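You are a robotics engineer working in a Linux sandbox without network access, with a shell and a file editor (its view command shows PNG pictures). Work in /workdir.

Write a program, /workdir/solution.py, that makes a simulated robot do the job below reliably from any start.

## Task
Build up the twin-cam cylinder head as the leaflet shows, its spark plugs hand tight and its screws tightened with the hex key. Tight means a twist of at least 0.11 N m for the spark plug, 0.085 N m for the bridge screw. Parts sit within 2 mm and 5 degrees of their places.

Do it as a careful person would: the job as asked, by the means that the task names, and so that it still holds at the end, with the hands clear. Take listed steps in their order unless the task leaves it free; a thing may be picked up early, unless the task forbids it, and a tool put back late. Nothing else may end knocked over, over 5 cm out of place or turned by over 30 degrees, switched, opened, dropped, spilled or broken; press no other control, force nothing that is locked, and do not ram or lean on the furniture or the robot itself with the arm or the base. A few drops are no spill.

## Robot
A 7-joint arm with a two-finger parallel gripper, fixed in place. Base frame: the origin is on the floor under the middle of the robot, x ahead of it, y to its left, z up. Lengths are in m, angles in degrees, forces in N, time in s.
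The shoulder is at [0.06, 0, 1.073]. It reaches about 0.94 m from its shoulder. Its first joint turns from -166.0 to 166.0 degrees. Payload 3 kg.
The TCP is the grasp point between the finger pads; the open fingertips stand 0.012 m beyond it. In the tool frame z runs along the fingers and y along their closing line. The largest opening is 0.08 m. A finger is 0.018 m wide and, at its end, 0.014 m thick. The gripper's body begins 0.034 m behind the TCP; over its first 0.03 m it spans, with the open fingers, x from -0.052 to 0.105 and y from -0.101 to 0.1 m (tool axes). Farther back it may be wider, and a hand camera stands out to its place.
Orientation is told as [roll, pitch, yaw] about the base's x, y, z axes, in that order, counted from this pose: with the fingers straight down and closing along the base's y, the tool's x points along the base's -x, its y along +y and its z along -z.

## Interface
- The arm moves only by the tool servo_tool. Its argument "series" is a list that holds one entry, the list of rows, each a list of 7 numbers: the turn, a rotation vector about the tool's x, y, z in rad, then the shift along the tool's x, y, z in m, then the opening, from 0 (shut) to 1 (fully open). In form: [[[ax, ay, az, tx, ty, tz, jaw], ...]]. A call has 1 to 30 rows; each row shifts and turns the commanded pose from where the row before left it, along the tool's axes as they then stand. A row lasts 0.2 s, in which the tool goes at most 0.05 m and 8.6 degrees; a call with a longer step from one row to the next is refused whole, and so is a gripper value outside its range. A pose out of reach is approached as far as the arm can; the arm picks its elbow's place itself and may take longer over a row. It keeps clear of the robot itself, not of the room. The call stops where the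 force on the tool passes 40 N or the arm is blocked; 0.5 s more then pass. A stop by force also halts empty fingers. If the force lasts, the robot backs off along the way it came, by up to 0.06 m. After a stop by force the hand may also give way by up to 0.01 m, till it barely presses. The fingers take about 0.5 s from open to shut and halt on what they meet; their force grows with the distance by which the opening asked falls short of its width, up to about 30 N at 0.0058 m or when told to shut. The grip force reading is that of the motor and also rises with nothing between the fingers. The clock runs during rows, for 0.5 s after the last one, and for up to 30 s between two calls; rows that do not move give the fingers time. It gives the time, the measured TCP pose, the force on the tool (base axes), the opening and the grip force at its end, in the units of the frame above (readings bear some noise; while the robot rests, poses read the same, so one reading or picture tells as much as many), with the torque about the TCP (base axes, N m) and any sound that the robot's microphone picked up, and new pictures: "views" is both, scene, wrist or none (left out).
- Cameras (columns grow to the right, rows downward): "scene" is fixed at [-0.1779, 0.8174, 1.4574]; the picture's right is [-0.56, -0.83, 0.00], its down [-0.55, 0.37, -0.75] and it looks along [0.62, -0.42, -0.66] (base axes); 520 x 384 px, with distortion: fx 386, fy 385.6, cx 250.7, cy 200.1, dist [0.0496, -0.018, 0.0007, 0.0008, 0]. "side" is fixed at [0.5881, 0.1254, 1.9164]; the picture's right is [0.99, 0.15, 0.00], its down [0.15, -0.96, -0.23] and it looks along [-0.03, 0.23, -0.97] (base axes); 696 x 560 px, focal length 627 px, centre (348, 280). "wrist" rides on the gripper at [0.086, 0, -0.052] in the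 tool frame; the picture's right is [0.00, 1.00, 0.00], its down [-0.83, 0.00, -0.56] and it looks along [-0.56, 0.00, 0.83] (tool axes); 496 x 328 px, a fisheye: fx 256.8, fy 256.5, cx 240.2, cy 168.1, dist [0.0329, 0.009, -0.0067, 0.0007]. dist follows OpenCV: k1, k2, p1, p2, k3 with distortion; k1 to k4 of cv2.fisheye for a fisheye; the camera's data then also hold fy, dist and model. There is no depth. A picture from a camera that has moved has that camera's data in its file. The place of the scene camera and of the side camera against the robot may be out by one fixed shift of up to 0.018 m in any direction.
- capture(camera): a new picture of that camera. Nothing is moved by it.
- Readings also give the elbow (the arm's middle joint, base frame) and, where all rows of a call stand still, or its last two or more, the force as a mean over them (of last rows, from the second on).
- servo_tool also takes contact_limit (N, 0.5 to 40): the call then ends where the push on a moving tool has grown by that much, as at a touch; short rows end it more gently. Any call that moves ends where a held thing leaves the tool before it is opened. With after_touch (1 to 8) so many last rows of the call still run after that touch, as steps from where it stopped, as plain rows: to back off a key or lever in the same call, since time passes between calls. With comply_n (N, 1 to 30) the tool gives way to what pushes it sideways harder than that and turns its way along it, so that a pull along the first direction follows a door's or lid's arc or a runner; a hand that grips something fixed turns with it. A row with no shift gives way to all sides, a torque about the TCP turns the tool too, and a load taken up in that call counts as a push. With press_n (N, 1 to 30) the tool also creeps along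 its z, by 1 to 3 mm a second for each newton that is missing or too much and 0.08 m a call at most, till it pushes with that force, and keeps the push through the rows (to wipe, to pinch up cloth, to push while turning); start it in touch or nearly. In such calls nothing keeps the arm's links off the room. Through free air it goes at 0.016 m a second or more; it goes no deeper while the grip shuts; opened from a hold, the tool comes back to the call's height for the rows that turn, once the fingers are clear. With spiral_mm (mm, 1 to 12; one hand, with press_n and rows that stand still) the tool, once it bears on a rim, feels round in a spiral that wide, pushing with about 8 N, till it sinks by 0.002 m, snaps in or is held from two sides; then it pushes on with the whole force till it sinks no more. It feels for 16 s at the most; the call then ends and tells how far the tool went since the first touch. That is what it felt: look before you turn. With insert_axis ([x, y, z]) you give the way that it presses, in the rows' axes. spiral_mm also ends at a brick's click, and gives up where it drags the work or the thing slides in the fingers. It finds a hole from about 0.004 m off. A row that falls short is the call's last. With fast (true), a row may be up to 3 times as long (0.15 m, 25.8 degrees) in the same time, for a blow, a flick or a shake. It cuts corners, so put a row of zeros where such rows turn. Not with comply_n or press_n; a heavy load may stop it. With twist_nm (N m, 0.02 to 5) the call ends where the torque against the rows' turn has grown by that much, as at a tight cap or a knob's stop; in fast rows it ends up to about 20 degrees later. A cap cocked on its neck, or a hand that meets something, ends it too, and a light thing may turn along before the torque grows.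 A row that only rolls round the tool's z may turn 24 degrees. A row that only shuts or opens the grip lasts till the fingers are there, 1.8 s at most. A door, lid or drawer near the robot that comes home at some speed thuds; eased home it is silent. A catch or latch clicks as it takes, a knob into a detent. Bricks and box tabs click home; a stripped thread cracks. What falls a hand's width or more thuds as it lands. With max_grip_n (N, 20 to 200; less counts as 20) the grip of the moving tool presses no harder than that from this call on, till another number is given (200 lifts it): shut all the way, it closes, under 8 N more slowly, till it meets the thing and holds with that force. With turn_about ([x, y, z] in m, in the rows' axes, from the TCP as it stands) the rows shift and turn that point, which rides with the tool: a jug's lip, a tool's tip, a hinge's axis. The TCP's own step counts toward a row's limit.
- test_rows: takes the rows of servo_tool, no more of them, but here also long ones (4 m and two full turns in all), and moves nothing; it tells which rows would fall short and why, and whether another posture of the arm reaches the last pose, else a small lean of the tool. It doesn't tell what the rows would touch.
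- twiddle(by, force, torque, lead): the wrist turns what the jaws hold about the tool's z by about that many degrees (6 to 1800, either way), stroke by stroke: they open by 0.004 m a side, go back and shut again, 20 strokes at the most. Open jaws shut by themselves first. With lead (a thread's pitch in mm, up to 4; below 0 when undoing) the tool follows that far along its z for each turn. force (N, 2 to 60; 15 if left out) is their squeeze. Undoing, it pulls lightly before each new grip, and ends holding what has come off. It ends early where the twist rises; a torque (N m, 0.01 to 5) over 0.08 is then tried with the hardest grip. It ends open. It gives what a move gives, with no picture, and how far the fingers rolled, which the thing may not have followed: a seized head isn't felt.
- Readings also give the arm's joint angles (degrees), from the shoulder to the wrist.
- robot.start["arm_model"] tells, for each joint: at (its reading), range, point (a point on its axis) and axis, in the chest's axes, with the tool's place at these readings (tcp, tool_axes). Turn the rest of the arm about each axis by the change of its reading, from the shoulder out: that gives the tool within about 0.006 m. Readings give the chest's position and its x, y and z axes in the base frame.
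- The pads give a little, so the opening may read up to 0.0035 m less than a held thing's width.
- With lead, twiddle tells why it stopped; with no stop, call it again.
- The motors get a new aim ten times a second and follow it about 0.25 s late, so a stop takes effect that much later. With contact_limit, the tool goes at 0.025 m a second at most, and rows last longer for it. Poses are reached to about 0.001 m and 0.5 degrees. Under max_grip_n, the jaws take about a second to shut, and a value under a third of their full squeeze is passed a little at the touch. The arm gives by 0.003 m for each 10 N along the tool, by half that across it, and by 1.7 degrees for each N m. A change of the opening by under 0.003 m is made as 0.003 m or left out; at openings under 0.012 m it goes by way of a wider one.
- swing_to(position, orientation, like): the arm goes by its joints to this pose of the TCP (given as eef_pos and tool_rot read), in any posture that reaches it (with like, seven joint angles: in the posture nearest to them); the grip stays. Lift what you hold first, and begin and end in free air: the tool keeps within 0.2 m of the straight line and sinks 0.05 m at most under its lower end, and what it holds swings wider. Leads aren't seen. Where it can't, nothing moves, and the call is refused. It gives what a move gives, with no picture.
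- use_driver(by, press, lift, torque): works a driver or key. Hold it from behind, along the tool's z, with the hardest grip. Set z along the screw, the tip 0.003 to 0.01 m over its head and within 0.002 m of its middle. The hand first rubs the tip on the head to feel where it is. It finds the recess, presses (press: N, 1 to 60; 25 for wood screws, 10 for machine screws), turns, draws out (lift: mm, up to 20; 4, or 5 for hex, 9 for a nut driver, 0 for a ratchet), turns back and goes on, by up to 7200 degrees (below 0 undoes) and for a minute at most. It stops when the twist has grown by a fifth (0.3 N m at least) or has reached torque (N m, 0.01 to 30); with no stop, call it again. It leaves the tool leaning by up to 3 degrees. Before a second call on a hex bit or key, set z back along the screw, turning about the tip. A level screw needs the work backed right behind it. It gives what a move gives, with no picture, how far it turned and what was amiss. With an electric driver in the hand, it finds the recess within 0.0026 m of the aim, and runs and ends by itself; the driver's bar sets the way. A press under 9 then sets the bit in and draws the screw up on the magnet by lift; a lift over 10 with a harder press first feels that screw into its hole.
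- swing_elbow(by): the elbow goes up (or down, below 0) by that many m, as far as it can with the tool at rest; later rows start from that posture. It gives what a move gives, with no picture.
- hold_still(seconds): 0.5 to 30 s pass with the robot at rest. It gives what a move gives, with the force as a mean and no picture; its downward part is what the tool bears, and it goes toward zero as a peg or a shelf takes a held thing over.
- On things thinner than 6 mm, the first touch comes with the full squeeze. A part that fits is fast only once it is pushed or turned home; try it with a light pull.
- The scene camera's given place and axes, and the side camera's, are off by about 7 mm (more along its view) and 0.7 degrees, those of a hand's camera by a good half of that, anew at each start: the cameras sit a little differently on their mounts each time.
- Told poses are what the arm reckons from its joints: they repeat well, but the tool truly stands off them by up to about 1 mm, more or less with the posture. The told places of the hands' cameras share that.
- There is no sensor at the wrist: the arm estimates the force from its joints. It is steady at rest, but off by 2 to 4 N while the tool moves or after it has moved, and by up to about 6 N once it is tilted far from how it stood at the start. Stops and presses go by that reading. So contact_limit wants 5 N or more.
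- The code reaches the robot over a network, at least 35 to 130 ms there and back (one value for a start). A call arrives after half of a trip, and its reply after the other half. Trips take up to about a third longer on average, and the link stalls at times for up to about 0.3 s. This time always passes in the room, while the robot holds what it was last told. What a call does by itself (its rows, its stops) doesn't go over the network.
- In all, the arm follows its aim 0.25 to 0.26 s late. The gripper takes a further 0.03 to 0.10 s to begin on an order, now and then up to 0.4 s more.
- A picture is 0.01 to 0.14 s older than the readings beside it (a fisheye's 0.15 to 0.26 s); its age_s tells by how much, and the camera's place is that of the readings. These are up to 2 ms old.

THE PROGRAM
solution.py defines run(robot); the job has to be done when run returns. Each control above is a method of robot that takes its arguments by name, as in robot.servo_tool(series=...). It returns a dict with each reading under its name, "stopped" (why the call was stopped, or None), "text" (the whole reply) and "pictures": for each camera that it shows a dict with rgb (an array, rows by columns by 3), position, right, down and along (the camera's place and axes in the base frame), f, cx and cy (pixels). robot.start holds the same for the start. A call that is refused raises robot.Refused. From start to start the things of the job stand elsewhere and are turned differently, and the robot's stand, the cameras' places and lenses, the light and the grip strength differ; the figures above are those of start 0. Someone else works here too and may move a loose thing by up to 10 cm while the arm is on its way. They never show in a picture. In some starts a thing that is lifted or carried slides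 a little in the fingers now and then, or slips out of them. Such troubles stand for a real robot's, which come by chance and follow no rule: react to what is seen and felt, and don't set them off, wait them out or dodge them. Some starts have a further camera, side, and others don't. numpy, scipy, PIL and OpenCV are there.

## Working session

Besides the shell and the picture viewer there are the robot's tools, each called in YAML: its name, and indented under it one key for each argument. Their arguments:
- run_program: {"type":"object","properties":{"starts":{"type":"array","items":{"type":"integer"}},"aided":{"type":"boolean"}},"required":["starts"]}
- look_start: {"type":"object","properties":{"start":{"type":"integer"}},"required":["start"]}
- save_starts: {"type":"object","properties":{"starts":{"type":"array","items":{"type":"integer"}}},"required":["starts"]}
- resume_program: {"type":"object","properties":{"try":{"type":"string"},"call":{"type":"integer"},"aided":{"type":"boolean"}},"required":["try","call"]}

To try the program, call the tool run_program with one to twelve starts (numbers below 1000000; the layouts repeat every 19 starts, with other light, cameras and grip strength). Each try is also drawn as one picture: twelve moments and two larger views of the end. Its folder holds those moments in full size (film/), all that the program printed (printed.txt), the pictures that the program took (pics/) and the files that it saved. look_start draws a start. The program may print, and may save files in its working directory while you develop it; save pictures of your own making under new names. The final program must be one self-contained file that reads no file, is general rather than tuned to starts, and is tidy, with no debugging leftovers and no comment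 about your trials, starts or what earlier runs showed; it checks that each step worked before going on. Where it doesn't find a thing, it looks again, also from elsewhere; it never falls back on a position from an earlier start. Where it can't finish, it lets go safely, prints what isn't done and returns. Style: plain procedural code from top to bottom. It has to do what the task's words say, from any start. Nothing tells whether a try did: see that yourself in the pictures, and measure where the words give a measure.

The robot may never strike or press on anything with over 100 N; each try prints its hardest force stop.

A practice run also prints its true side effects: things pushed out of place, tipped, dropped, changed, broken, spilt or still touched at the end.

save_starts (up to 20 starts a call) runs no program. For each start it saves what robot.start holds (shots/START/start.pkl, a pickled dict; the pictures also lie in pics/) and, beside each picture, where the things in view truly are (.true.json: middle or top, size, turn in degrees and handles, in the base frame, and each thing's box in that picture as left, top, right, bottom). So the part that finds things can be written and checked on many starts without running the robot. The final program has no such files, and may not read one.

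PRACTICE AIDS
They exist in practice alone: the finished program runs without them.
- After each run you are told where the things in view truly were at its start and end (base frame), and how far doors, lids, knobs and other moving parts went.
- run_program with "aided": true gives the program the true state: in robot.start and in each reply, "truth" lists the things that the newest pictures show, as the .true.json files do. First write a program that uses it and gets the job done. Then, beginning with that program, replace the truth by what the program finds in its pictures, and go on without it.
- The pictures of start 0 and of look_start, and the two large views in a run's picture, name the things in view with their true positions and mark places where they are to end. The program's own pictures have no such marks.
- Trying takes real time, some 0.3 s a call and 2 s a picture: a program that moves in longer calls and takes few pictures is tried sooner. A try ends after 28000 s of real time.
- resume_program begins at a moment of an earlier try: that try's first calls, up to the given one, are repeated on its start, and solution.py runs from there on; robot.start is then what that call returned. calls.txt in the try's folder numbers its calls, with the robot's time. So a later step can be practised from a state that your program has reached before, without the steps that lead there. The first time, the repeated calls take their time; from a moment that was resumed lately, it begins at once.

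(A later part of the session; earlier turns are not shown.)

```bash
cd /workdir; W=150 dev/lg 044_start225 458 490 'zzz' | head -30 | cut -c1-150;  W=130 dev/lg 044_start225 526 925 'refit\|forget\|best_pick\|look_round\|recover\|search\|gauge\|find_again' | head -90; cat dev/t96.py | head -20
```

```text
 458 1275 lower -> 0.0001395 <-82.5 -74.0 59.4|-0.35 0.62 -0.70> off [-0.2 0.2 0.1]
 461 1279 refit -> 0 screw<-88.0 -64.0 20.7|0 0 1> [cam461] 
 461 1279 sits -> False 
 467 1297 refit -> 0.3538 screw<-89.1 -68.5 24.3|-0.03 0 1> [cam463 cam465 cam467] 
 467 1297 refit -> 0.3286 screw<-89.7 -68.5 24.5|-0.03 0 1> [cam463 cam465 cam467] 
 467 1297 refit -> 0.403 screw<-91.3 -68.4 28.1|0.05 0.08 1> [cam463 cam465 cam467] 
 467 1297 refit -> 0.3333 screw<-91.9 -68.5 28.0|0.06 0.08 0.99> [cam463 cam465 cam467] 
 467 1297 refit -> 0.3867 screw<-87.6 -68.4 27.1|-0.08 0.04 1> [cam463 cam465 cam467] 
 467 1297 refit -> 0.3333 screw<-88.0 -68.6 26.6|-0.08 0.04 1> [cam463 cam465 cam467] 
 467 1297 find_again screw<-91.9 -68.5 28.0|0.06 0.08 0.99>
 467 1297 look_round [0.496 0.342 0.865] screw<-91.9 -68.5 28.0|0.06 0.08 0.99>
 473 1314 forget screw<-91.9 -68.5 28.0|0.06 0.08 0.99>
 473 1314 refit -> 0.1452 screw<114.6 -206.6 -51.4|0.01 -0.02 -1> [cam469 cam471] 
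 473 1314 refit -> 0.2812 screw<112.4 -211.8 -46.9|-0.09 0 -1> [cam469 cam471] 
 473 1314 refit -> 0.1833 screw<112.1 -214.0 -51.4|0 0 -1> [cam469 cam471] 
 473 1314 refit -> 0.2917 screw<143.5 -149.5 -48.4|-0.08 -0.02 -1> [cam469 cam471] 
 473 1314 refit -> 0.1964 screw<138.0 -159.5 -42.8|0.02 0.08 -1> [cam469 cam471] 
 473 1314 refit -> 0.2308 screw<146.4 -149.7 -51.4|0 0 -1> [cam469 cam471] 
 473 1314 refit -> 0.85 screw<-120.4 92.7 -81.8|0.99 -0.09 0.13> [cam471 cam469] 
 473 1314 refit -> 0.2241 screw<-130.7 93.6 -79.3|0.92 -0.08 0.39> [cam471 cam469] 
 473 1314 refit -> 0.2353 screw<-132.1 93.1 -79.3|0.99 -0.08 0.10> [cam471 cam469] 
 473 1314 refit -> 0.6667 screw<-119.4 -93.6 -78.7|0.70 0.70 0.11> [cam469 cam473] 
 473 1314 refit -> 0.36 screw<-117.9 -93.3 -76.7|0.71 0.70 0.10> [cam469 cam473] 
 473 1314 refit -> 0 screw<-119.4 -93.6 -79.3|0.70 0.71 0.10> [cam469 cam473] 
 473 1314 refit -> 0.2549 screw<-71.5 -117.8 -78.0|-0.84 0.53 0.10> [cam469 cam473] 
 473 1314 refit -> 0 screw<-77.3 -112.3 -71.9|-0.79 0.60 0.11> [cam469 cam473] 
 473 1314 refit -> 0.4082 screw<-69.4 -114.2 -79.3|-0.82 0.56 0.10> [cam469 cam473] 
 473 1314 refit -> 0.5882 screw<-92.0 -64.2 25.7|0.09 0.12 0.99> [cam471 cam473] 
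 473 1314 refit -> 0.2692 screw<-97.8 -62.3 31.7|0.01 0.08 1> [cam471 cam473] 
 473 1314 refit -> 0.3548 screw<-95.2 -61.4 28.0|0.06 0.08 0.99> [cam471 cam473] 
 526 1446 FOUND screw<-298.9 -87.5 -79.4|0.86 0.50 0.10> 
 541 1494 second_look -> False 
 541 1494 approach screw<-298.9 -87.5 -79.4|0.86 0.50 0.10> <-274.5 -73.5 -65.2|-0.42 -0.24 -0.87> 0.017 
 546 1504 lower -> 0.0005959 <-274.6 -73.3 -64.6|-0.42 -0.24 -0.88> off [-0.1 0.2 0.6]
 547 1505 grasp -> None grip(use 0 w 10) n4 open 8.7
 548 1506 insert <-82.5 -73.6 59.1|-0.41 0.71 -0.57> 0.0108
 555 1521 lower -> 5.699e-06 <-80.9 -74.5 59.1|-0.42 0.71 -0.57> off [ 0.7 -1. 0. ]
 558 1525 sits -> True 
 558 1525 install screw <-88.0 64.0 20.7|0 0 1> 0.009 0.0108
 564 1543 second_look -> False 
 564 1543 approach screw<123.4 -203.8 -79.5|-0.58 -0.81 0.10> <107.8 -225.5 -68.4|-0.06 -0.08 -0.99> 0.017 
 569 1573 lower -> -0.0002246 <108.4 -225.7 -68.6|-0.07 -0.09 -0.99> off [ 0.1 -0.4 -0.2]
 570 1574 grasp -> None grip(use 1 w 10) n8 open 8.7
 573 1583 lower -> 0.0002374 <-415.5 -94.8 -67.6|-0.10 0 -0.99> off [ 0.7 -0.4 0.2]
 581 1604 FOUND screw<-388.1 -94.6 -79.4|-0.99 -0.02 0.10> 
 589 1631 approach screw<-388.1 -94.6 -79.4|-0.99 -0.02 0.10> <-416.7 -95.2 -65.3|0.63 0.01 -0.78> 0.017 
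 594 1649 lower -> 0.001102 <-417.1 -95.4 -64.2|0.63 0.01 -0.77> off [-0.2 -0.2 1.1]
 595 1650 grasp -> None grip(use 0 w 10) n2 open 8.4
 596 1652 insert <-77.7 67.7 59.5|-0.66 -0.24 -0.71> 0.0108
 602 1663 lower -> 0.0002376 <-76.3 68.0 59.9|-0.66 -0.24 -0.71> off [ 0.1 -0.3 0.2]
 605 1668 sits -> True 
 605 1668 install screw <88.0 -64.0 20.7|0 0 1> 0.009 0.0108
 611 1687 second_look -> False 
 611 1687 approach screw<-102.2 -93.3 -72.1|0.72 -0.68 -0.12> <-86.2 -116.8 -67.3|0.02 0.26 -0.97> 0.025 
 619 1727 FOUND screw<-102.4 -98.4 -79.3|0.99 -0.13 0.10> 
 627 1748 approach -> False 
 627 1748 plan_drag -> {cost=inf} 
 627 1748 rake screw ..
 627 1748 plan_stroke -> {gain=0.03138 thing=screw<-102.4 -98.4 -79.3|0.99 -0.13 0.10> tools=[<-23.4 -155.0 -0.8|-0.40 0.53 -0.74>
 627 1748 approach key<400.9 35.4 30.9|0.01 -0.01 1> <399.5 34.9 30.5|0.46 0.17 -0.87> 0.0235 
 632 1789 lower -> 0.0002232 <398.4 34.3 30.9|0.47 0.17 -0.87> off [0.1 0. 0.2]
 633 1790 grasp -> None grip(use 1 w 16) n4 open 16.8
 634 1792 stow <180.8 -146.0 28.7|-0.43 0.25 -0.87>
 634 1792 insert <180.8 -146.0 28.7|-0.43 0.25 -0.87> 0.011 block<274.5 -145.4 -81.9|0 0 1>
 643 1810 lower -> -2.09e-05 <181.3 -146.9 29.4|-0.42 0.24 -0.87> off [-0.7 -0.5 -0. ]
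 651 1832 approach key<171.1 -140.8 28.2|-0.08 0.06 0.99> <170.8 -140.6 31.2|0.08 -0.06 -0.99> 0.0235 
 656 1841 lower -> 0.000372 <170.9 -140.8 31.7|0.09 -0.06 -0.99> off [-0. -0. 0.4]
 657 1842 grasp -> None grip(use 0 w 16) n0 open 17.1
 660 1851 plan_stroke -> {gain=0.03144 thing=screw<-102.4 -98.4 -79.3|0.99 -0.13 0.10> tools=[<-24.1 -154.1 -0.7|-0.40 0.53 -0.75>
 662 1882 lower -> -9.236e-05 <-23.6 -153.8 -0.8|-0.40 0.53 -0.75> off [ 0.6 -0.1 -0.1]
 670 1903 FOUND screw<-119.7 -96.7 -79.4|0.96 -0.26 0.10> 
 680 1939 plan_stroke -> {gain=0.3106 thing=screw<-119.7 -96.7 -79.4|0.96 -0.26 0.10> tools=[<-96.1 -111.2 22.5|0.13 0.10 -0.99> <
 682 1955 lower -> 0.0004103 <-95.8 -110.9 22.9|0.13 0.10 -0.99> off [ 0.4 -0. 0.4]
 690 1979 FOUND screw<-138.0 -90.9 -79.3|0.94 -0.33 0.10> 
 698 2003 put_aside
 698 2003 stow <180.2 -145.4 32.2|0 0 -1>
 698 2003 insert <180.2 -145.4 32.2|0 0 -1> 0.011 block<275.1 -145.2 -81.8|0 0 1>
 704 2026 lower -> 0.0008538 <178.8 -145.5 32.0|0.01 0 -1> off [ 0.4 -0.4 0.9]
 712 2048 approach screw<-138.0 -90.9 -79.3|0.94 -0.33 0.10> <-124.3 -97.2 -66.3|0.38 0.33 -0.87> 0.038 
 718 2080 lower -> 0.005931 <-124.8 -97.9 -60.4|0.38 0.33 -0.86> off [0.1 0.3 5.9]
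 726 2102 PRINT Trying again: the fingers met something on the way to the screw
 732 2125 second_look -> False 
 732 2125 approach screw<-138.3 -91.8 -79.4|0.94 -0.33 0.10> <-123.4 -96.4 -66.3|0.25 0.44 -0.87> 0.039 
 737 2151 lower -> -0.0003 <-122.4 -95.9 -66.6|0.25 0.43 -0.87> off [ 0.8 -0.5 -0.3]
 738 2153 grasp -> None grip(use 1 w 32) n704 open 30.2
 741 2163 lower -> 0.0006759 <-285.8 -80.3 -65.1|-0.47 -0.17 -0.87> off [-0.3 0.1 0.7]
 749 2184 FOUND screw<-276.4 -92.9 -79.3|-0.46 0.88 0.10> 
 757 2204 approach screw<-276.4 -92.9 -79.3|-0.46 0.88 0.10> <-289.7 -67.7 -65.3|0.29 -0.56 -0.78> 0.017 
 762 2221 lower -> 0.0002934 <-290.6 -67.2 -65.0|0.30 -0.55 -0.78> off [-0.3 0.5 0.3]
 763 2223 grasp -> None grip(use 0 w 10) n2 open 8.7
 764 2224 insert <98.8 -65.9 59.5|-0.70 0.12 -0.71> 0.0108
 771 2238 lower -> 0.0005024 <99.0 -65.5 60.5|-0.70 0.12 -0.70> off [0.2 0.4 0.5]
 774 2242 sits -> True 
 774 2242 install screw <88.0 64.0 20.7|0 0 1> 0.009 0.0108
 780 2260 second_look -> False 
 780 2260 take_stock [[-0.17 0.27 ..] [-0.02 0.35 [0.42 0.25 -0.25 -0.42]] [0.12 0.27 ..]]
 815 2336 take_stock [[-0.24 0.22 ..] [-0.06 0.22 ..] [0.17 0.22 ..]]
 867 2466 PRINT Stopped: no screw is to be found
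 867 2466 return_key
 867 2466 approach key<168.1 -146.0 27.9|-0.11 0 0.99> <169.6 -146.3 27.7|-0.39 0.13 -0.91> 0.0235 
 872 2492 lower -> 0.0002042 <168.8 -146.9 28.0|-0.39 0.13 -0.91> off [-1.2 0.4 0.2]
 873 2493 grasp -> None grip(use 1 w 16) n5 open 17.1
 874 2494 stow <399.6 34.8 30.0|0.47 0.16 -0.87>
 874 2494 insert <399.6 34.8 30.0|0.47 0.16 -0.87> 0.03 stand<401.0 35.2 -81.6|0 0 1>
 883 2514 lower -> 0.0005998 <399.4 34.7 30.2|0.48 0.15 -0.87> off [-0.3 -0. 0.6]
 899 2560 second_look -> False 
 899 2560 PRINT Not done: the inlet cam is not known to lie as it should
 905 2586 second_look -> True 
 907 2604 roll_back exhaust cam<0.0 -43.0 22.5|0 -0.30 0.95> <0.0 -43.0 22.5|0 0 1>
 907 2604 approach exhaust cam<0.0 -43.0 22.5|0 -0.30 0.95> <-4.0 -43.6 25.4|0 0.20 -0.98> 0.0246
 911 2612 lower -> 0.0001293 <-4.2 -43.2 25.6|0 0.21 -0.98> off [0.1 0.4 0.1]
 912 2614 grasp -> None grip(use 0 w 18) n614 open 17.1
 922 2641 second_look -> True 
 924 2654 wind_up
 925 2658 PRINT Not done: screw, 1 not fitted and 3 not known to be tight
 925 2658 PRINT end t=2658 cpu=511
from lib import *
import os, json
run,a,b=sys.argv[1],int(sys.argv[2]),int(sys.argv[3]); cols=int(sys.argv[4]) if len(sys.argv)>4 else 4
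fs=[f for f in sorted(glob.glob('/workdir/runs/%s/pics/*_wrist.png'%run),key=lambda s:int(os.path.basename(s).split('_')[0])) if a<=int(os.path.basename(f).split('_')[0])<=b]
sc=min(1,1600/cols/496)
sheet([label(np.ascontiguousarray(cv2.resize(cv2.imread(f),None,fx=sc,fy=sc)[::-1,::-1]),os.path.basename(f)[:-10]+' '+str(np.round(json.load(open(f[:-3]+'json'))['position'],2))) for f in fs],cols)
print(len(fs))
```

```bash
cd /workdir; sed -n '449,463p' runs/044_start225/all.txt | cut -c1-260; cd dev; python3 t96.py 044_start225 453 475 3
```

```text
449 servo_tool 1258.6 <-3.3 -179.1 -64.9|0.59 0.21 -0.78> rot [  0.3  39.  155.4] F [-2.2 -1.4  0.3] T [0.08, -0.02, 0.42] open 17.4 g 0.1 J [   8   29   22  139 -109   41  -27] {'contact_limit': 6} 14 
450 servo_tool 1260.0 <-3.3 -179.3 -64.8|0.59 0.22 -0.78> rot [ -0.4  38.9 155. ] F [-2.4 -1.7  0.7] T [0.13, 0.01, 0.46] open 8.4 g 42.3 J [   8   29   22  139 -109   41  -26] {} 3 
451 servo_tool 1261.0 <-2.9 -179.9 -40.2|0.59 0.22 -0.78> rot [ -0.4  38.9 155. ] F [0.3 3.2 0.3] T [-0.27, 0.14, 0.04] open 8.4 g 41.5 J [   7   24   22  141 -106   39  -30] {} 2 
452 servo_tool 1266.0 <-83.2 -73.7 98.0|-0.35 0.61 -0.71> rot [ -0.5 -44.5  75.8] F [-1.1  1.8 -0.8] T [-0.09, 0.01, -0.05] open 8.4 g 42.3 J [ -39   36   78  140   58   -4 -109] {} 21 
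453 servo_tool 1267.0 <-83.4 -73.8 98.0|-0.35 0.61 -0.71> rot [ -0.5 -44.5  75.8] F [-1.2  1.9 -0.8] T [-0.08, 0.0, -0.06] open 8.4 g 42.1 J [ -39   36   78  140   58   -4 -109] {'views': 'wrist'} 2 
454 servo_tool 1268.6 <-82.7 -74.1 75.6|-0.36 0.62 -0.70> rot [  0.3 -45.5  74.7] F [-1.2 -0.2 -1.6] T [0.11, 0.03, -0.07] open 8.4 g 41.9 J [ -38   44   77  140   56  -10 -111] {} 4 
455 servo_tool 1270.0 <-81.9 -73.6 76.2|-0.35 0.61 -0.71> rot [  0.3 -44.7  74.9] F [-1.1  1.5 -0.7] T [-0.14, 0.03, 0.06] open 8.4 g 41.6 J [ -37   42   76  140   56   -8 -110] {} 4 
456 servo_tool 1271.4 <-83.0 -74.2 76.2|-0.35 0.61 -0.71> rot [ -0.4 -44.9  75.4] F [-1.7  1.2 -1.7] T [-0.04, -0.09, 0.02] open 8.4 g 41.8 J [ -37   43   77  140   56   -9 -111] {} 4 
457 servo_tool 1272.6 <-81.6 -73.6 76.2|-0.36 0.61 -0.71> rot [  0.3 -44.9  74.9] F [-2.5  1.9  0.5] T [-0.25, -0.16, -0.01] open 8.4 g 41.8 J [ -37   42   76  140   56   -8 -110] {} 3 
458 servo_tool 1275.0 <-82.5 -74.0 59.4|-0.35 0.62 -0.70> rot [ -0.3 -45.4  75.4] F [-0.2  1.4  0.3] T [-0.25, 0.12, 0.19] open 8.4 g 41.9 J [ -37   48   76  140   54  -12 -112] {'contact_limit': 6} 9 
459 servo_tool 1276.4 <-82.5 -74.0 59.4|-0.35 0.62 -0.70> rot [ -0.3 -45.4  75.4] F [-0.3  1.6  0. ] T [-0.31, 0.05, 0.21] open 17.4 g 0.1 J [ -37   48   76  140   54  -12 -112] {} 3 heard: thud
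460 servo_tool 1277.6 <-83.0 -74.5 99.4|-0.35 0.62 -0.70> rot [ -0.3 -45.4  75.3] F [-0.6  1.2 -2.6] T [-0.02, 0.04, 0.07] open 17.4 g 0.1 J [ -40   38   80  141   56   -6 -108] {} 3 heard: thud, thud, thud, thud
461 servo_tool 1279.4 <-82.9 -74.3 99.4|-0.35 0.62 -0.70> rot [ -0.3 -45.4  75.3] F [-0.5  1.2 -2.7] T [-0.01, 0.04, 0.07] open 80.0 g 0.1 J [ -40   38   80  141   56   -6 -108] {'views': 'wrist'} 4 heard: thud, thud
462 servo_tool 1283.6 <-86.6 -46.9 142.1|-0.05 -0.35 -0.94> rot [ 0.2 20.4 38.1] F [ 1.9  2.7 -2.4] T [-0.3, 0.23, 0.08] open 80.0 g 0.0 J [ 17  25  24 101  -9  77   6] {} 17 
463 servo_tool 1284.6 <-86.7 -46.8 142.1|-0.05 -0.35 -0.94> rot [ 0.2 20.4 38.2] F [ 1.9  2.7 -2.3] T [-0.29, 0.22, 0.08] open 80.0 g 0.0 J [ 17  25  24 101  -9  77   6] {'views': 'wrist'} 2 
6
```

View /tmp/a.png

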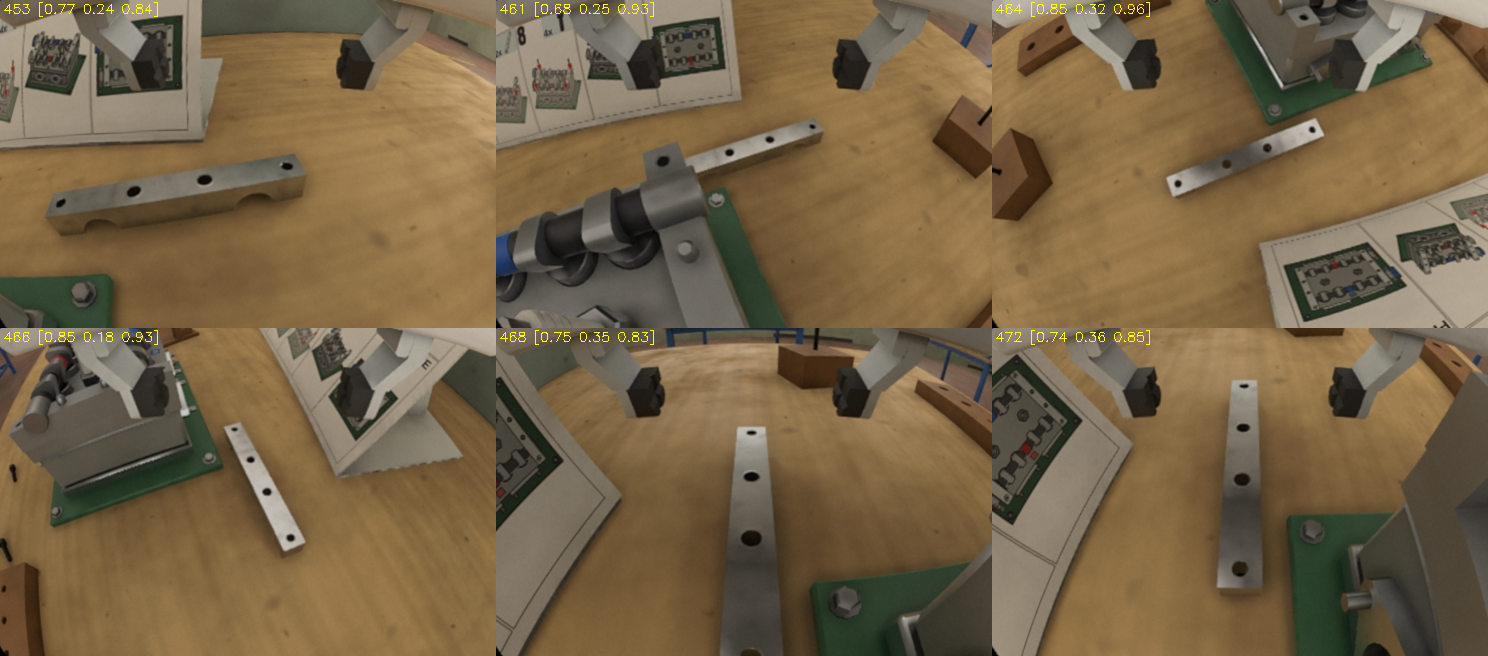

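```bash
cd /workdir; ls runs | tail -30; wc -l src/*; sed -n 400,465p runs/044_start225/all.txt | cut -c1-260
```

```text
037_start208
038_start208
039_start208
040_start212
040_start213
040_start214
040_start215
040_start216
040_start217
040_start218
040_start219
040_start220
040_start221
040_start222
040_start223
041_start220
042_start215
043_start219
044_start224
044_start225
044_start226
044_start227
044_start228
044_start229
044_start230
044_start231
044_start232
044_start233
044_start234
044_start235
   155 src/10_geometry.py
   144 src/20_arm.py
   100 src/30_edges.py
   185 src/35_shapes.py
   136 src/40_head.py
    56 src/45_find_head.py
   346 src/50_survey.py
   296 src/60_plan.py
   133 src/65_move.py
   370 src/70_handle.py
   221 src/75_drag.py
   310 src/80_job.py
  2452 total
400 servo_tool 1146.1 <-87.5 -0.2 80.0|-0.00 0.00 -1.00> rot [ 0.2  0.  44.7] F [-1.1 -0.6 -0.9] T [-0.02, -0.18, 0.1] open 24.6 g 0.1 J [  2  31  39 110 -25  48  10] {} 3 
401 servo_tool 1150.2 <-87.9 -0.2 91.6|-0.00 0.01 -1.00> rot [  0.3   0.2 -44.7] F [ 0.5 -0.2 -1. ] T [-0.05, 0.06, 0.13] open 24.6 g 0.0 J [ 17  25  23 111 -13  46  92] {} 16 
402 servo_tool 1152.0 <-87.9 -0.2 91.5|-0.00 0.01 -1.00> rot [  0.3   0.2 -44.7] F [ 0.5 -0.3 -0.9] T [-0.05, 0.06, 0.12] open 0.0 g 32.6 J [ 17  25  23 111 -13  46  92] {} 3 
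403 servo_tool 1152.8 <-88.0 0.4 73.2|0.01 0.00 -1.00> rot [  0.   -0.4 -44.8] F [ 1.5 -0.5 -0.9] T [0.09, 0.14, 0.08] open 0.0 g 32.5 J [ 16  27  24 111 -16  45  94] {} 1 
404 servo_tool 1155.3 <-88.9 0.3 53.3|0.00 -0.01 -1.00> rot [ -0.4   0.  -44.8] F [1.1 0.8 0.9] T [-0.15, 0.03, 0.23] open 0.0 g 32.5 J [ 17  30  23 111 -16  43  94] {'contact_limit': 8} 10 stopped in row 10: force changed by as much as was asked; the commande
405 servo_tool 1156.6 <-88.4 -0.3 53.0|-0.01 0.00 -1.00> rot [  0.    0.3 -45.3] F [-1.  -0.4 -0.2] T [-0.01, -0.16, 0.19] open 0.0 g 32.6 J [ 17  29  23 111 -16  42  94] {'contact_limit': 8} 3 stopped in row 3: force changed by as much as was asked; the comma
406 servo_tool 1157.8 <-88.3 -0.0 93.0|-0.01 0.00 -1.00> rot [  0.1   0.3 -45.3] F [-1.8  2.7 -1.9] T [-0.28, -0.15, 0.11] open 0.0 g 32.6 J [ 16  25  24 111 -14  47  93] {} 3 
407 servo_tool 1165.6 <198.7 141.4 -3.5|0.07 0.25 -0.97> rot [ -0.2 -15.1  31.4] F [-2.   2.3  0.4] T [-0.27, -0.15, 0.17] open 0.0 g 32.3 J [  6  72  26  49 -27  48  -4] {} 15 
408 servo_tool 1167.4 <198.8 141.5 -3.4|0.07 0.25 -0.97> rot [ -0.2 -15.2  31.4] F [-1.3  2.3  0.4] T [-0.27, -0.07, 0.15] open 79.8 g 0.1 J [  6  72  26  49 -27  48  -4] {'views': 'wrist'} 4 
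409 servo_tool 1169.2 <198.8 141.5 -3.4|0.07 0.25 -0.97> rot [ -0.2 -15.2  31.4] F [-1.3  2.3  0.5] T [-0.28, -0.08, 0.16] open 0.0 g 30.1 J [  6  72  26  49 -27  48  -4] {} 3 
410 servo_tool 1170.0 <199.0 140.7 -10.1|0.06 0.25 -0.97> rot [  0.1 -15.   31. ] F [-1.5  1.2 -0.3] T [-0.1, -0.11, 0.22] open 0.0 g 29.8 J [  7  73  26  49 -27  48  -3] {} 1 
411 servo_tool 1173.3 <198.6 140.3 -49.5|0.06 0.25 -0.97> rot [  0.  -14.9  31. ] F [0.3 0.5 1.5] T [-0.07, 0.03, 0.18] open 0.0 g 29.9 J [  8  78  25  44 -27  47  -4] {'contact_limit': 6} 14 
412 servo_tool 1175.3 <198.9 121.8 -49.7|0.06 0.26 -0.96> rot [  0.  -15.3  31. ] F [1.6 4.2 6.3] T [-0.17, 0.06, -0.01] open 0.0 g 29.6 J [  5  72  25  57 -28  41  -2] {'press_n': 8, 'insert_axis': [0.2571327931577326, -0.0, 0.9663760793205213]} 7 
413 servo_tool 1176.5 <198.6 120.2 -14.8|0.06 0.25 -0.97> rot [  0.  -14.9  31. ] F [ 0.6 -0.2 -0.1] T [0.01, 0.07, 0.15] open 0.0 g 30.3 J [  4  67  25  60 -27  43  -2] {} 3 
414 servo_tool 1177.3 <198.7 122.1 -9.5|0.07 0.25 -0.97> rot [ -0.3 -15.2  31.1] F [-0.4 -0.1 -1.4] T [0.04, -0.1, 0.19] open 0.0 g 29.9 J [  4  67  25  60 -27  43  -2] {} 1 
415 servo_tool 1179.3 <135.6 77.4 56.3|-0.00 0.00 -1.00> rot [ 0.1 -0.1 22.3] F [0.  0.8 1.1] T [-0.16, -0.08, 0.22] open 0.0 g 29.6 J [  6  53  25  71 -22  61  10] {} 6 
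416 servo_tool 1181.1 <135.8 76.7 56.3|-0.00 0.00 -1.00> rot [ 0.1 -0.1 22.3] F [ 1.2  0.2 -0.8] T [-0.07, 0.07, 0.22] open 80.0 g 0.1 J [  6  53  25  71 -22  61  10] {'views': 'wrist'} 4 
417 servo_tool 1187.2 <151.0 108.2 61.8|0.13 0.32 -0.94> rot [  -0.2   20.1 -158.3] F [-1.4  1.9  0.5] T [-0.13, 0.02, 0.16] open 80.0 g 0.0 J [ -12   60   48   79  -57   43 -152] {} 27 
418 servo_tool 1188.2 <150.9 108.2 61.8|0.13 0.32 -0.94> rot [  -0.2   20.1 -158.4] F [-1.3  1.9  0.5] T [-0.14, 0.02, 0.16] open 80.0 g 0.1 J [ -12   60   48   79  -57   43 -152] {'views': 'wrist'} 2 
419 servo_tool 1192.1 <191.0 98.1 55.9|-0.00 -0.01 -1.00> rot [  0.5   0.1 112.3] F [-0.9  0.9  1.5] T [-0.21, -0.1, 0.14] open 80.0 g 0.1 J [  4  69  35  44 -34  75 -84] {} 16 
420 servo_tool 1193.1 <191.3 98.0 56.1|-0.00 -0.01 -1.00> rot [  0.4   0.1 112.4] F [-0.9  0.9  1.4] T [-0.2, -0.09, 0.13] open 80.0 g 0.0 J [  4  69  35  44 -34  75 -84] {'views': 'wrist'} 2 
421 servo_tool 1205.0 <179.1 118.6 -18.5|0.26 0.00 -0.97> rot [  0.4 -15.  -45.7] F [1.6 2.1 1. ] T [-0.22, 0.06, 0.16] open 80.0 g 0.1 J [ 17  70  12  49 -29  58  81] {} 27 
422 servo_tool 1206.0 <178.6 118.6 -19.4|0.26 0.00 -0.97> rot [  0.3 -14.9 -45.6] F [-0.3  1.7  0.5] T [-0.21, -0.14, 0.22] open 80.0 g 0.0 J [ 17  70  12  49 -29  58  81] {'views': 'wrist'} 2 
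423 swing_elbow 1207.1 <178.6 118.6 -19.4|0.26 0.00 -0.97> rot [  0.3 -14.9 -45.6] F [-0.4  1.7  0.5] T [-0.21, -0.14, 0.22] open 80.0 g 0.0 J [ 17  70  12  49 -29  58  81] {'by': 0.2}  out of reach, approached as far as the arm can: row 1
424 swing_elbow 1208.0 <178.6 118.6 -19.4|0.26 0.00 -0.97> rot [  0.3 -14.9 -45.6] F [-0.3  1.7  0.4] T [-0.21, -0.13, 0.21] open 80.0 g 0.0 J [ 17  70  12  49 -29  58  81] {'by': 0.2}  out of reach, approached as far as the arm can: row 1
425 servo_tool 1210.0 <152.5 116.5 -20.7|0.00 -0.01 -1.00> rot [ -0.3  -0.1 -45.2] F [-0.6  1.3 -0.2] T [-0.14, -0.12, 0.1] open 80.0 g 0.0 J [ 14  73  19  42 -20  67  73] {} 5 
426 servo_tool 1211.0 <152.5 116.5 -20.8|0.00 -0.01 -1.00> rot [ -0.3  -0.1 -45.3] F [-0.7  1.2 -0.2] T [-0.13, -0.11, 0.11] open 80.0 g 0.0 J [ 14  73  19  42 -20  67  73] {'views': 'wrist'} 2 
427 servo_tool 1212.7 <152.5 116.5 -20.7|0.00 -0.01 -1.00> rot [ -0.3  -0.1 -45.3] F [-0.6  1.3 -0.2] T [-0.15, -0.11, 0.11] open 24.6 g 0.1 J [ 14  73  19  42 -20  67  73] {} 3 
428 servo_tool 1213.5 <151.9 117.6 -26.9|-0.00 0.00 -1.00> rot [  0.2   0.2 -45.2] F [ 0.8  1.8 -1.1] T [-0.17, 0.04, 0.13] open 24.6 g 0.0 J [ 14  74  19  42 -20  66  73] {} 1 
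429 servo_tool 1216.9 <153.5 117.5 -66.1|-0.00 0.00 -1.00> rot [  0.2   0.2 -45.8] F [-0.8  0.3  0.7] T [-0.03, -0.01, 0.22] open 24.6 g 0.0 J [ 16  82  18  33 -19  67  72] {'contact_limit': 6} 14 
430 servo_tool 1218.3 <153.4 117.7 -65.5|0.00 -0.00 -1.00> rot [ -0.1  -0.1 -45.8] F [ 0.3  0.9 -1.4] T [0.01, 0.12, 0.16] open 17.7 g 42.2 J [ 17  83  18  30 -19  68  72] {} 3 
431 servo_tool 1219.4 <153.2 117.4 -41.8|0.00 -0.00 -1.00> rot [ -0.2  -0.1 -45.8] F [-0.5  1.2 -4.1] T [-0.1, -0.07, 0.07] open 17.7 g 41.9 J [ 15  77  18  38 -20  67  73] {} 2 
432 servo_tool 1223.5 <88.1 0.0 74.8|-0.00 0.00 -1.00> rot [ 0.   0.  45.3] F [-0.1  2.5 -1.7] T [-0.19, -0.04, 0.16] open 17.7 g 41.8 J [-10  39  39  99 -30  53  -4] {} 17 
433 servo_tool 1224.5 <88.2 0.1 74.9|-0.00 0.00 -1.00> rot [ 0.   0.  45.2] F [-0.2  2.5 -1.8] T [-0.19, -0.05, 0.16] open 17.7 g 42.4 J [-10  39  39  99 -30  53  -4] {'views': 'wrist'} 2 
434 servo_tool 1226.2 <87.9 1.1 52.4|-0.00 0.00 -1.00> rot [ 0.   0.  45.2] F [ 1.6  1.9 -0.6] T [-0.22, 0.06, 0.29] open 17.7 g 42.0 J [ -9  41  38  99 -31  51  -3] {} 3 
435 servo_tool 1228.7 <88.3 0.9 39.0|-0.00 0.00 -1.00> rot [ 0.  -0.1 45.2] F [-1.9  1.3 -1.4] T [-0.05, -0.23, 0.16] open 17.7 g 41.7 J [ -9  42  37  99 -32  50  -3] {'contact_limit': 6} 8 stopped in row 8: force changed by as much as was asked; the commanded
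436 servo_tool 1229.9 <88.3 1.0 39.0|-0.00 0.00 -1.00> rot [ 0.  -0.1 45.2] F [-1.5  1.4 -1.3] T [-0.09, -0.19, 0.16] open 24.6 g 0.1 J [ -9  42  37  99 -32  50  -3] {} 3 
437 servo_tool 1231.1 <88.4 0.7 79.3|-0.00 0.00 -1.00> rot [ 0.  -0.1 45.2] F [ 0.5  1.1 -1.7] T [-0.24, 0.08, 0.13] open 24.6 g 0.1 J [-10  38  39  99 -29  53  -4] {} 3 
438 servo_tool 1235.3 <87.8 0.0 91.7|0.00 -0.01 -1.00> rot [ -0.3  -0.1 -45.1] F [-0.9  0.7 -0.2] T [-0.15, -0.24, 0.21] open 24.6 g 0.1 J [  3  33  24  99 -16  52  78] {} 16 
439 servo_tool 1236.7 <88.0 0.2 91.7|0.00 -0.01 -1.00> rot [ -0.3  -0.1 -45.1] F [-1.5 -0.2  0.3] T [-0.06, -0.29, 0.21] open 0.0 g 32.4 J [  3  33  24  99 -16  52  78] {} 3 
440 servo_tool 1237.5 <88.0 0.3 73.0|-0.00 0.00 -1.00> rot [  0.1   0.2 -45.1] F [ 2.5  0.6 -1.4] T [-0.08, 0.25, 0.14] open 0.0 g 32.9 J [  3  34  23 100 -17  49  78] {} 1 
441 servo_tool 1240.1 <87.7 -0.1 53.2|0.00 -0.00 -1.00> rot [ -0.2  -0.1 -44.6] F [0.9 0.8 0.1] T [-0.07, 0.03, 0.05] open 0.0 g 32.6 J [  4  36  22 100 -18  48  79] {'contact_limit': 8} 10 stopped in row 10: force changed by as much as was asked; the commande
442 servo_tool 1241.5 <87.5 -0.0 53.2|0.00 -0.00 -1.00> rot [ -0.1   0.  -44.6] F [-2.4  0.2  0.5] T [0.0, -0.22, 0.05] open 0.0 g 32.6 J [  4  36  22 100 -18  48  79] {'contact_limit': 8} 3 stopped in row 3: force changed by as much as was asked; the commande
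443 servo_tool 1242.7 <87.8 0.2 93.1|0.00 -0.00 -1.00> rot [ -0.1  -0.1 -44.6] F [ 1.1  0.4 -2.2] T [-0.22, 0.08, 0.09] open 0.0 g 32.5 J [  3  32  23 100 -16  51  78] {} 3 
444 servo_tool 1249.8 <-0.1 -172.4 33.4|0.60 0.21 -0.77> rot [ -4.1  39.2 147.9] F [ 0.9 -0.2  2. ] T [0.12, 0.28, 0.27] open 0.0 g 32.3 J [  5  11  25 144 -92  36 -37] {} 30 
445 servo_tool 1251.0 <-4.3 -178.7 -20.4|0.59 0.22 -0.78> rot [ -0.4  39.  155. ] F [-0.2  1.   2.8] T [0.12, 0.28, 0.29] open 0.0 g 32.3 J [   6   20   23  142 -103   38  -32] {} 3 
446 servo_tool 1252.8 <-4.5 -178.9 -20.7|0.59 0.22 -0.78> rot [ -0.4  38.9 155. ] F [-1.   0.5  1.9] T [0.14, 0.17, 0.32] open 80.0 g 0.0 J [   6   20   23  142 -103   38  -32] {'views': 'wrist'} 4 
447 servo_tool 1254.4 <-4.5 -178.9 -20.7|0.59 0.22 -0.78> rot [ -0.4  38.9 155. ] F [-0.9  0.5  1.8] T [0.14, 0.17, 0.33] open 17.4 g 0.0 J [   6   20   23  142 -103   38  -32] {} 3 
448 servo_tool 1255.2 <-3.7 -179.6 -26.5|0.59 0.21 -0.78> rot [  0.3  39.  155.4] F [-1.8  2.6  0.3] T [-0.13, 0.02, 0.23] open 17.4 g 0.1 J [   7   22   23  142 -103   39  -32] {} 1 
449 servo_tool 1258.6 <-3.3 -179.1 -64.9|0.59 0.21 -0.78> rot [  0.3  39.  155.4] F [-2.2 -1.4  0.3] T [0.08, -0.02, 0.42] open 17.4 g 0.1 J [   8   29   22  139 -109   41  -27] {'contact_limit': 6} 14 
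450 servo_tool 1260.0 <-3.3 -179.3 -64.8|0.59 0.22 -0.78> rot [ -0.4  38.9 155. ] F [-2.4 -1.7  0.7] T [0.13, 0.01, 0.46] open 8.4 g 42.3 J [   8   29   22  139 -109   41  -26] {} 3 
451 servo_tool 1261.0 <-2.9 -179.9 -40.2|0.59 0.22 -0.78> rot [ -0.4  38.9 155. ] F [0.3 3.2 0.3] T [-0.27, 0.14, 0.04] open 8.4 g 41.5 J [   7   24   22  141 -106   39  -30] {} 2 
452 servo_tool 1266.0 <-83.2 -73.7 98.0|-0.35 0.61 -0.71> rot [ -0.5 -44.5  75.8] F [-1.1  1.8 -0.8] T [-0.09, 0.01, -0.05] open 8.4 g 42.3 J [ -39   36   78  140   58   -4 -109] {} 21 
453 servo_tool 1267.0 <-83.4 -73.8 98.0|-0.35 0.61 -0.71> rot [ -0.5 -44.5  75.8] F [-1.2  1.9 -0.8] T [-0.08, 0.0, -0.06] open 8.4 g 42.1 J [ -39   36   78  140   58   -4 -109] {'views': 'wrist'} 2 
454 servo_tool 1268.6 <-82.7 -74.1 75.6|-0.36 0.62 -0.70> rot [  0.3 -45.5  74.7] F [-1.2 -0.2 -1.6] T [0.11, 0.03, -0.07] open 8.4 g 41.9 J [ -38   44   77  140   56  -10 -111] {} 4 
455 servo_tool 1270.0 <-81.9 -73.6 76.2|-0.35 0.61 -0.71> rot [  0.3 -44.7  74.9] F [-1.1  1.5 -0.7] T [-0.14, 0.03, 0.06] open 8.4 g 41.6 J [ -37   42   76  140   56   -8 -110] {} 4 
456 servo_tool 1271.4 <-83.0 -74.2 76.2|-0.35 0.61 -0.71> rot [ -0.4 -44.9  75.4] F [-1.7  1.2 -1.7] T [-0.04, -0.09, 0.02] open 8.4 g 41.8 J [ -37   43   77  140   56   -9 -111] {} 4 
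457 servo_tool 1272.6 <-81.6 -73.6 76.2|-0.36 0.61 -0.71> rot [  0.3 -44.9  74.9] F [-2.5  1.9  0.5] T [-0.25, -0.16, -0.01] open 8.4 g 41.8 J [ -37   42   76  140   56   -8 -110] {} 3 
458 servo_tool 1275.0 <-82.5 -74.0 59.4|-0.35 0.62 -0.70> rot [ -0.3 -45.4  75.4] F [-0.2  1.4  0.3] T [-0.25, 0.12, 0.19] open 8.4 g 41.9 J [ -37   48   76  140   54  -12 -112] {'contact_limit': 6} 9 
459 servo_tool 1276.4 <-82.5 -74.0 59.4|-0.35 0.62 -0.70> rot [ -0.3 -45.4  75.4] F [-0.3  1.6  0. ] T [-0.31, 0.05, 0.21] open 17.4 g 0.1 J [ -37   48   76  140   54  -12 -112] {} 3 heard: thud
460 servo_tool 1277.6 <-83.0 -74.5 99.4|-0.35 0.62 -0.70> rot [ -0.3 -45.4  75.3] F [-0.6  1.2 -2.6] T [-0.02, 0.04, 0.07] open 17.4 g 0.1 J [ -40   38   80  141   56   -6 -108] {} 3 heard: thud, thud, thud, thud
461 servo_tool 1279.4 <-82.9 -74.3 99.4|-0.35 0.62 -0.70> rot [ -0.3 -45.4  75.3] F [-0.5  1.2 -2.7] T [-0.01, 0.04, 0.07] open 80.0 g 0.1 J [ -40   38   80  141   56   -6 -108] {'views': 'wrist'} 4 heard: thud, thud
462 servo_tool 1283.6 <-86.6 -46.9 142.1|-0.05 -0.35 -0.94> rot [ 0.2 20.4 38.1] F [ 1.9  2.7 -2.4] T [-0.3, 0.23, 0.08] open 80.0 g 0.0 J [ 17  25  24 101  -9  77   6] {} 17 
463 servo_tool 1284.6 <-86.7 -46.8 142.1|-0.05 -0.35 -0.94> rot [ 0.2 20.4 38.2] F [ 1.9  2.7 -2.3] T [-0.29, 0.22, 0.08] open 80.0 g 0.0 J [ 17  25  24 101  -9  77   6] {'views': 'wrist'} 2 
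464 servo_tool 1290.8 <-84.7 -43.7 141.1|0.00 0.00 -1.00> rot [   0.     0.2 -142.3] F [0.  1.2 1.1] T [-0.1, 0.09, 0.07] open 80.0 g 0.1 J [ -14   20   54  119  -21   51 -165] {} 27 
465 servo_tool 1291.8 <-84.8 -43.8 141.1|0.00 0.00 -1.00> rot [   0.     0.2 -142.4] F [0.  1.2 1.2] T [-0.1, 0.09, 0.07] open 80.0 g 0.0 J [ -14   20   54  119  -21   51 -165] {'views': 'wrist'} 2 
```

```bash
cd /workdir; cat dev/lib.py; cat dev/lg; cat dev/r.py; ls runs/044_start225 | head -30; ls runs/044_start225/film
```

```text
import glob, pickle, sys
import numpy as np
np.set_printoptions(suppress=True, linewidth=170)
for _f in sorted(glob.glob('/workdir/src/[0-9]*.py')):
    exec(compile(open(_f).read(), _f, 'exec'))

def load_old(f):
    c = pickle.load(open(f, 'rb')); cam = camera(c)
    cam.update(told=cam['pose'], opening=0.08, reading=frame(c['R'], c['tcp']))
    return cam

def draw(cam, items, scale=3, crop=None):
    im = cv2.resize(np.clip(cam['rgb'], 0, 255).astype(np.uint8)[:, :, ::-1], None, fx=scale, fy=scale, interpolation=cv2.INTER_CUBIC)
    allp = []
    for pts, col in items:
        px = project(cam, pts); allp.append(px)
        for p in px:
            cv2.circle(im, tuple(np.round((p + 0.5) * scale - 0.5).astype(int)), 0 if scale < 3 else 1, col, -1)
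    if crop:
        m = np.vstack(allp); c = ((m.min(0) + m.max(0)) / 2 * scale).astype(int)
        im = np.pad(im, ((crop[1], crop[1]), (crop[0], crop[0]), (0, 0)))
        c = np.clip(c, 0, [496 * scale, 328 * scale]).astype(int)
        im = im[c[1] + crop[1] // 2:c[1] + crop[1] // 2 + crop[1], c[0] + crop[0] // 2:c[0] + crop[0] // 2 + crop[0]]
    return np.ascontiguousarray(im[::-1, ::-1])

def sheet(ims, cols, out='/tmp/a.png'):
    H = max(i.shape[0] for i in ims); W = max(i.shape[1] for i in ims)
    o = np.zeros((H * ((len(ims) + cols - 1) // cols), W * cols, 3), np.uint8)
    for k, i in enumerate(ims):
        o[(k // cols) * H:(k // cols) * H + i.shape[0], (k % cols) * W:(k % cols) * W + i.shape[1]] = i
    cv2.imwrite(out, o)

def label(im, s):
    cv2.putText(im, s, (3, 13), cv2.FONT_HERSHEY_SIMPLEX, 0.45, (0, 255, 255), 1); return im

def load(f):
    c = pickle.load(open(f, 'rb')); c['rgb'] = c['rgb'].astype(np.float32)
    return mount_camera(c)

def overlay(cam, shape, pose, scale=3, crop=None, col=(0, 255, 0)):
    m = outline_of(shape, apply(inverse(pose), cam['pose'][:3, 3]))
    return draw(cam, [(apply(pose, m[:, :3]), col)], scale, crop)

def fit_dims(cams, build, dims, pose, axes_free=(1,1,1,1,1,1), n=4, reach=(4,3,2,2)):
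    """optimise pose + dims; build(dims)->shape"""
    dims = np.array(dims, float)
    for rc in reach:
        shape = build(dims); seen = []
        for cam in cams:
            eye = apply(inverse(pose), cam['pose'][:3, 3])
            m = outline_of(shape, eye)
            px, ac, _, f = find_edges(cam, m, pose, rc)
            E = np.vstack([p['edges'] for p in shape])
            # derivative of mark position wrt dims through nearest point on the perturbed outline
            D = []
            for k in range(len(dims)):
                d2 = dims.copy(); d2[k] += 0.3
                m2 = outline_of(build(d2), eye)
                dist = np.linalg.norm(m[:, None, :3] - m2[None, :, :3], axis=2) + 0.01 * (1 - np.abs(m[:, 3:6] @ m2[:, 3:6].T))
                j = dist.argmin(1); v = m2[j, :3] - m[:, :3]; v -= m[:, 3:6] * (v * m[:, 3:6]).sum(1, keepdims=True)
                v[np.linalg.norm(v, axis=1) > 0.0007] = 0
                D.append(v / 0.3)
            seen.append((cam, m[f, :3], px[f], ac[f], np.array(D)[:, f] if len(dims) else np.zeros((0, f.sum(), 3))))
        fr = np.array(axes_free, float)
        def res(x):
            P = pose @ nudge(x[:6] * fr)
            return np.concatenate([((project(c, apply(P, p + np.einsum('k,kni->ni', x[6:] * 1000, D))) - q) * a).sum(1) for c, p, q, a, D in seen] + [x * 30])
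        r = least_squares(res, np.zeros(6 + len(dims)), loss='soft_l1', f_scale=0.5, x_scale=0.001)
        pose = pose @ nudge(r.x[:6] * fr); dims += r.x[6:] * 1000
    return pose, dims, np.median(np.abs(r.fun))

def state(run, n):
    """the picture of call n of a run, with the program's state then"""
    d = glob.glob('/workdir/runs/%s*' % run)[0] if run[-1] != '/' else '/workdir/runs/' + run[:-1]
    cam, (a, r, t), truth = pickle.load(open(d + '/c%04d.pkl' % n, 'rb'))
    arm.update(a); arm.setdefault('blocked',[]); room.clear(); room.update(r); things[:] = t
    f = sorted(glob.glob(d + '/pics/*_wrist.png'), key=lambda s: int(s.split('/')[-1].split('_')[0]))
    cs = sorted(glob.glob(d + '/c[0-9]*.pkl')); f = [f[cs.index(d + '/c%04d.pkl' % n) - len(cs)]]
    cam['rgb'] = cv2.imread(f[0])[:, :, ::-1].astype(np.float32); cam['truth'] = truth
    return mount_camera(cam)
#!/bin/bash
# lg run from to [grep -v pattern]
awk -v a=$2 -v b=$3 '$1>=a && $1<=b' /workdir/runs/$1*/log.txt | grep -v "CHECKP\|fetch\|approach -> True\|search -> None missing \[\]\|set_down\|\* servo_tool.*stopped in row [0-9]*: \(the \)\?force${4:+\\|$4}" | sed 's/joints allow[^|]*| //; s/  */ /g; s/-\?0\.00\([ >]\)/0\1/g; s/1\.00\([ >]\)/1\1/g; s/\[0\. 0\. 1\.\]//; s/ F \[[^]]*\]//' | cut -c1-${W:-170}
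CPS = {220: LOAD('/tmp/cp220.pkl'), 219: LOAD('/tmp/cp219.pkl'), 215: LOAD('/tmp/cp215.pkl')}
traced('feel_for_hole'); traced('find_strewn_key', lambda c: str([show(k) for k in of_kind('key')]))
_run2 = run
def run(robot):
    global CP, build, check_camshafts, feel_for_hole
    which = min(CPS, key=lambda n: np.abs(CPS[n][0]['joints'] - robot.start['joint angles']).sum()); CP = CPS[which]
    check_camshafts = lambda: None
    if which == 219: build = lambda: None
    if which == 215:
        errs = [(0, 0, 0), (0.004, 0, 0), (-0.003, 0.0015, 0)]; _f = feel_for_hole
        def feel_for_hole(goal, depth):
            _f(shift(apply(turn(Z, heading(goal[:3, 2])), errs.pop(0) if errs else (0, 0, 0))) @ goal, depth)
        def build():
            for kind, spot, drop, depth in PARTS:
                seat = room['head'] @ shift(spot)
                if not any(apart(thing['pose'], seat)[0] < 0.005 for thing in fitted(kind)):
                    install(kind, seat, drop, depth)
    _run2(robot)
all.txt
c0002.pkl
c0004.pkl
c0006.pkl
c0008.pkl
c0010.pkl
c0012.pkl
c0015.pkl
c0017.pkl
c0019.pkl
c0021.pkl
c0023.pkl
c0025.pkl
c0027.pkl
c0029.pkl
c0031.pkl
c0033.pkl
c0035.pkl
c0037.pkl
c0039.pkl
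c0042.pkl
c0044.pkl
c0046.pkl
c0048.pkl
c0050.pkl
c0052.pkl
c0054.pkl
c0065.pkl
c0067.pkl
c0069.pkl
00_0s.png
01_39s.png
02_101s.png
03_175s.png
04_381s.png
05_618s.png
06_955s.png
07_1322s.png
08_1649s.png
09_1927s.png
10_2379s.png
11_2658s.png
```

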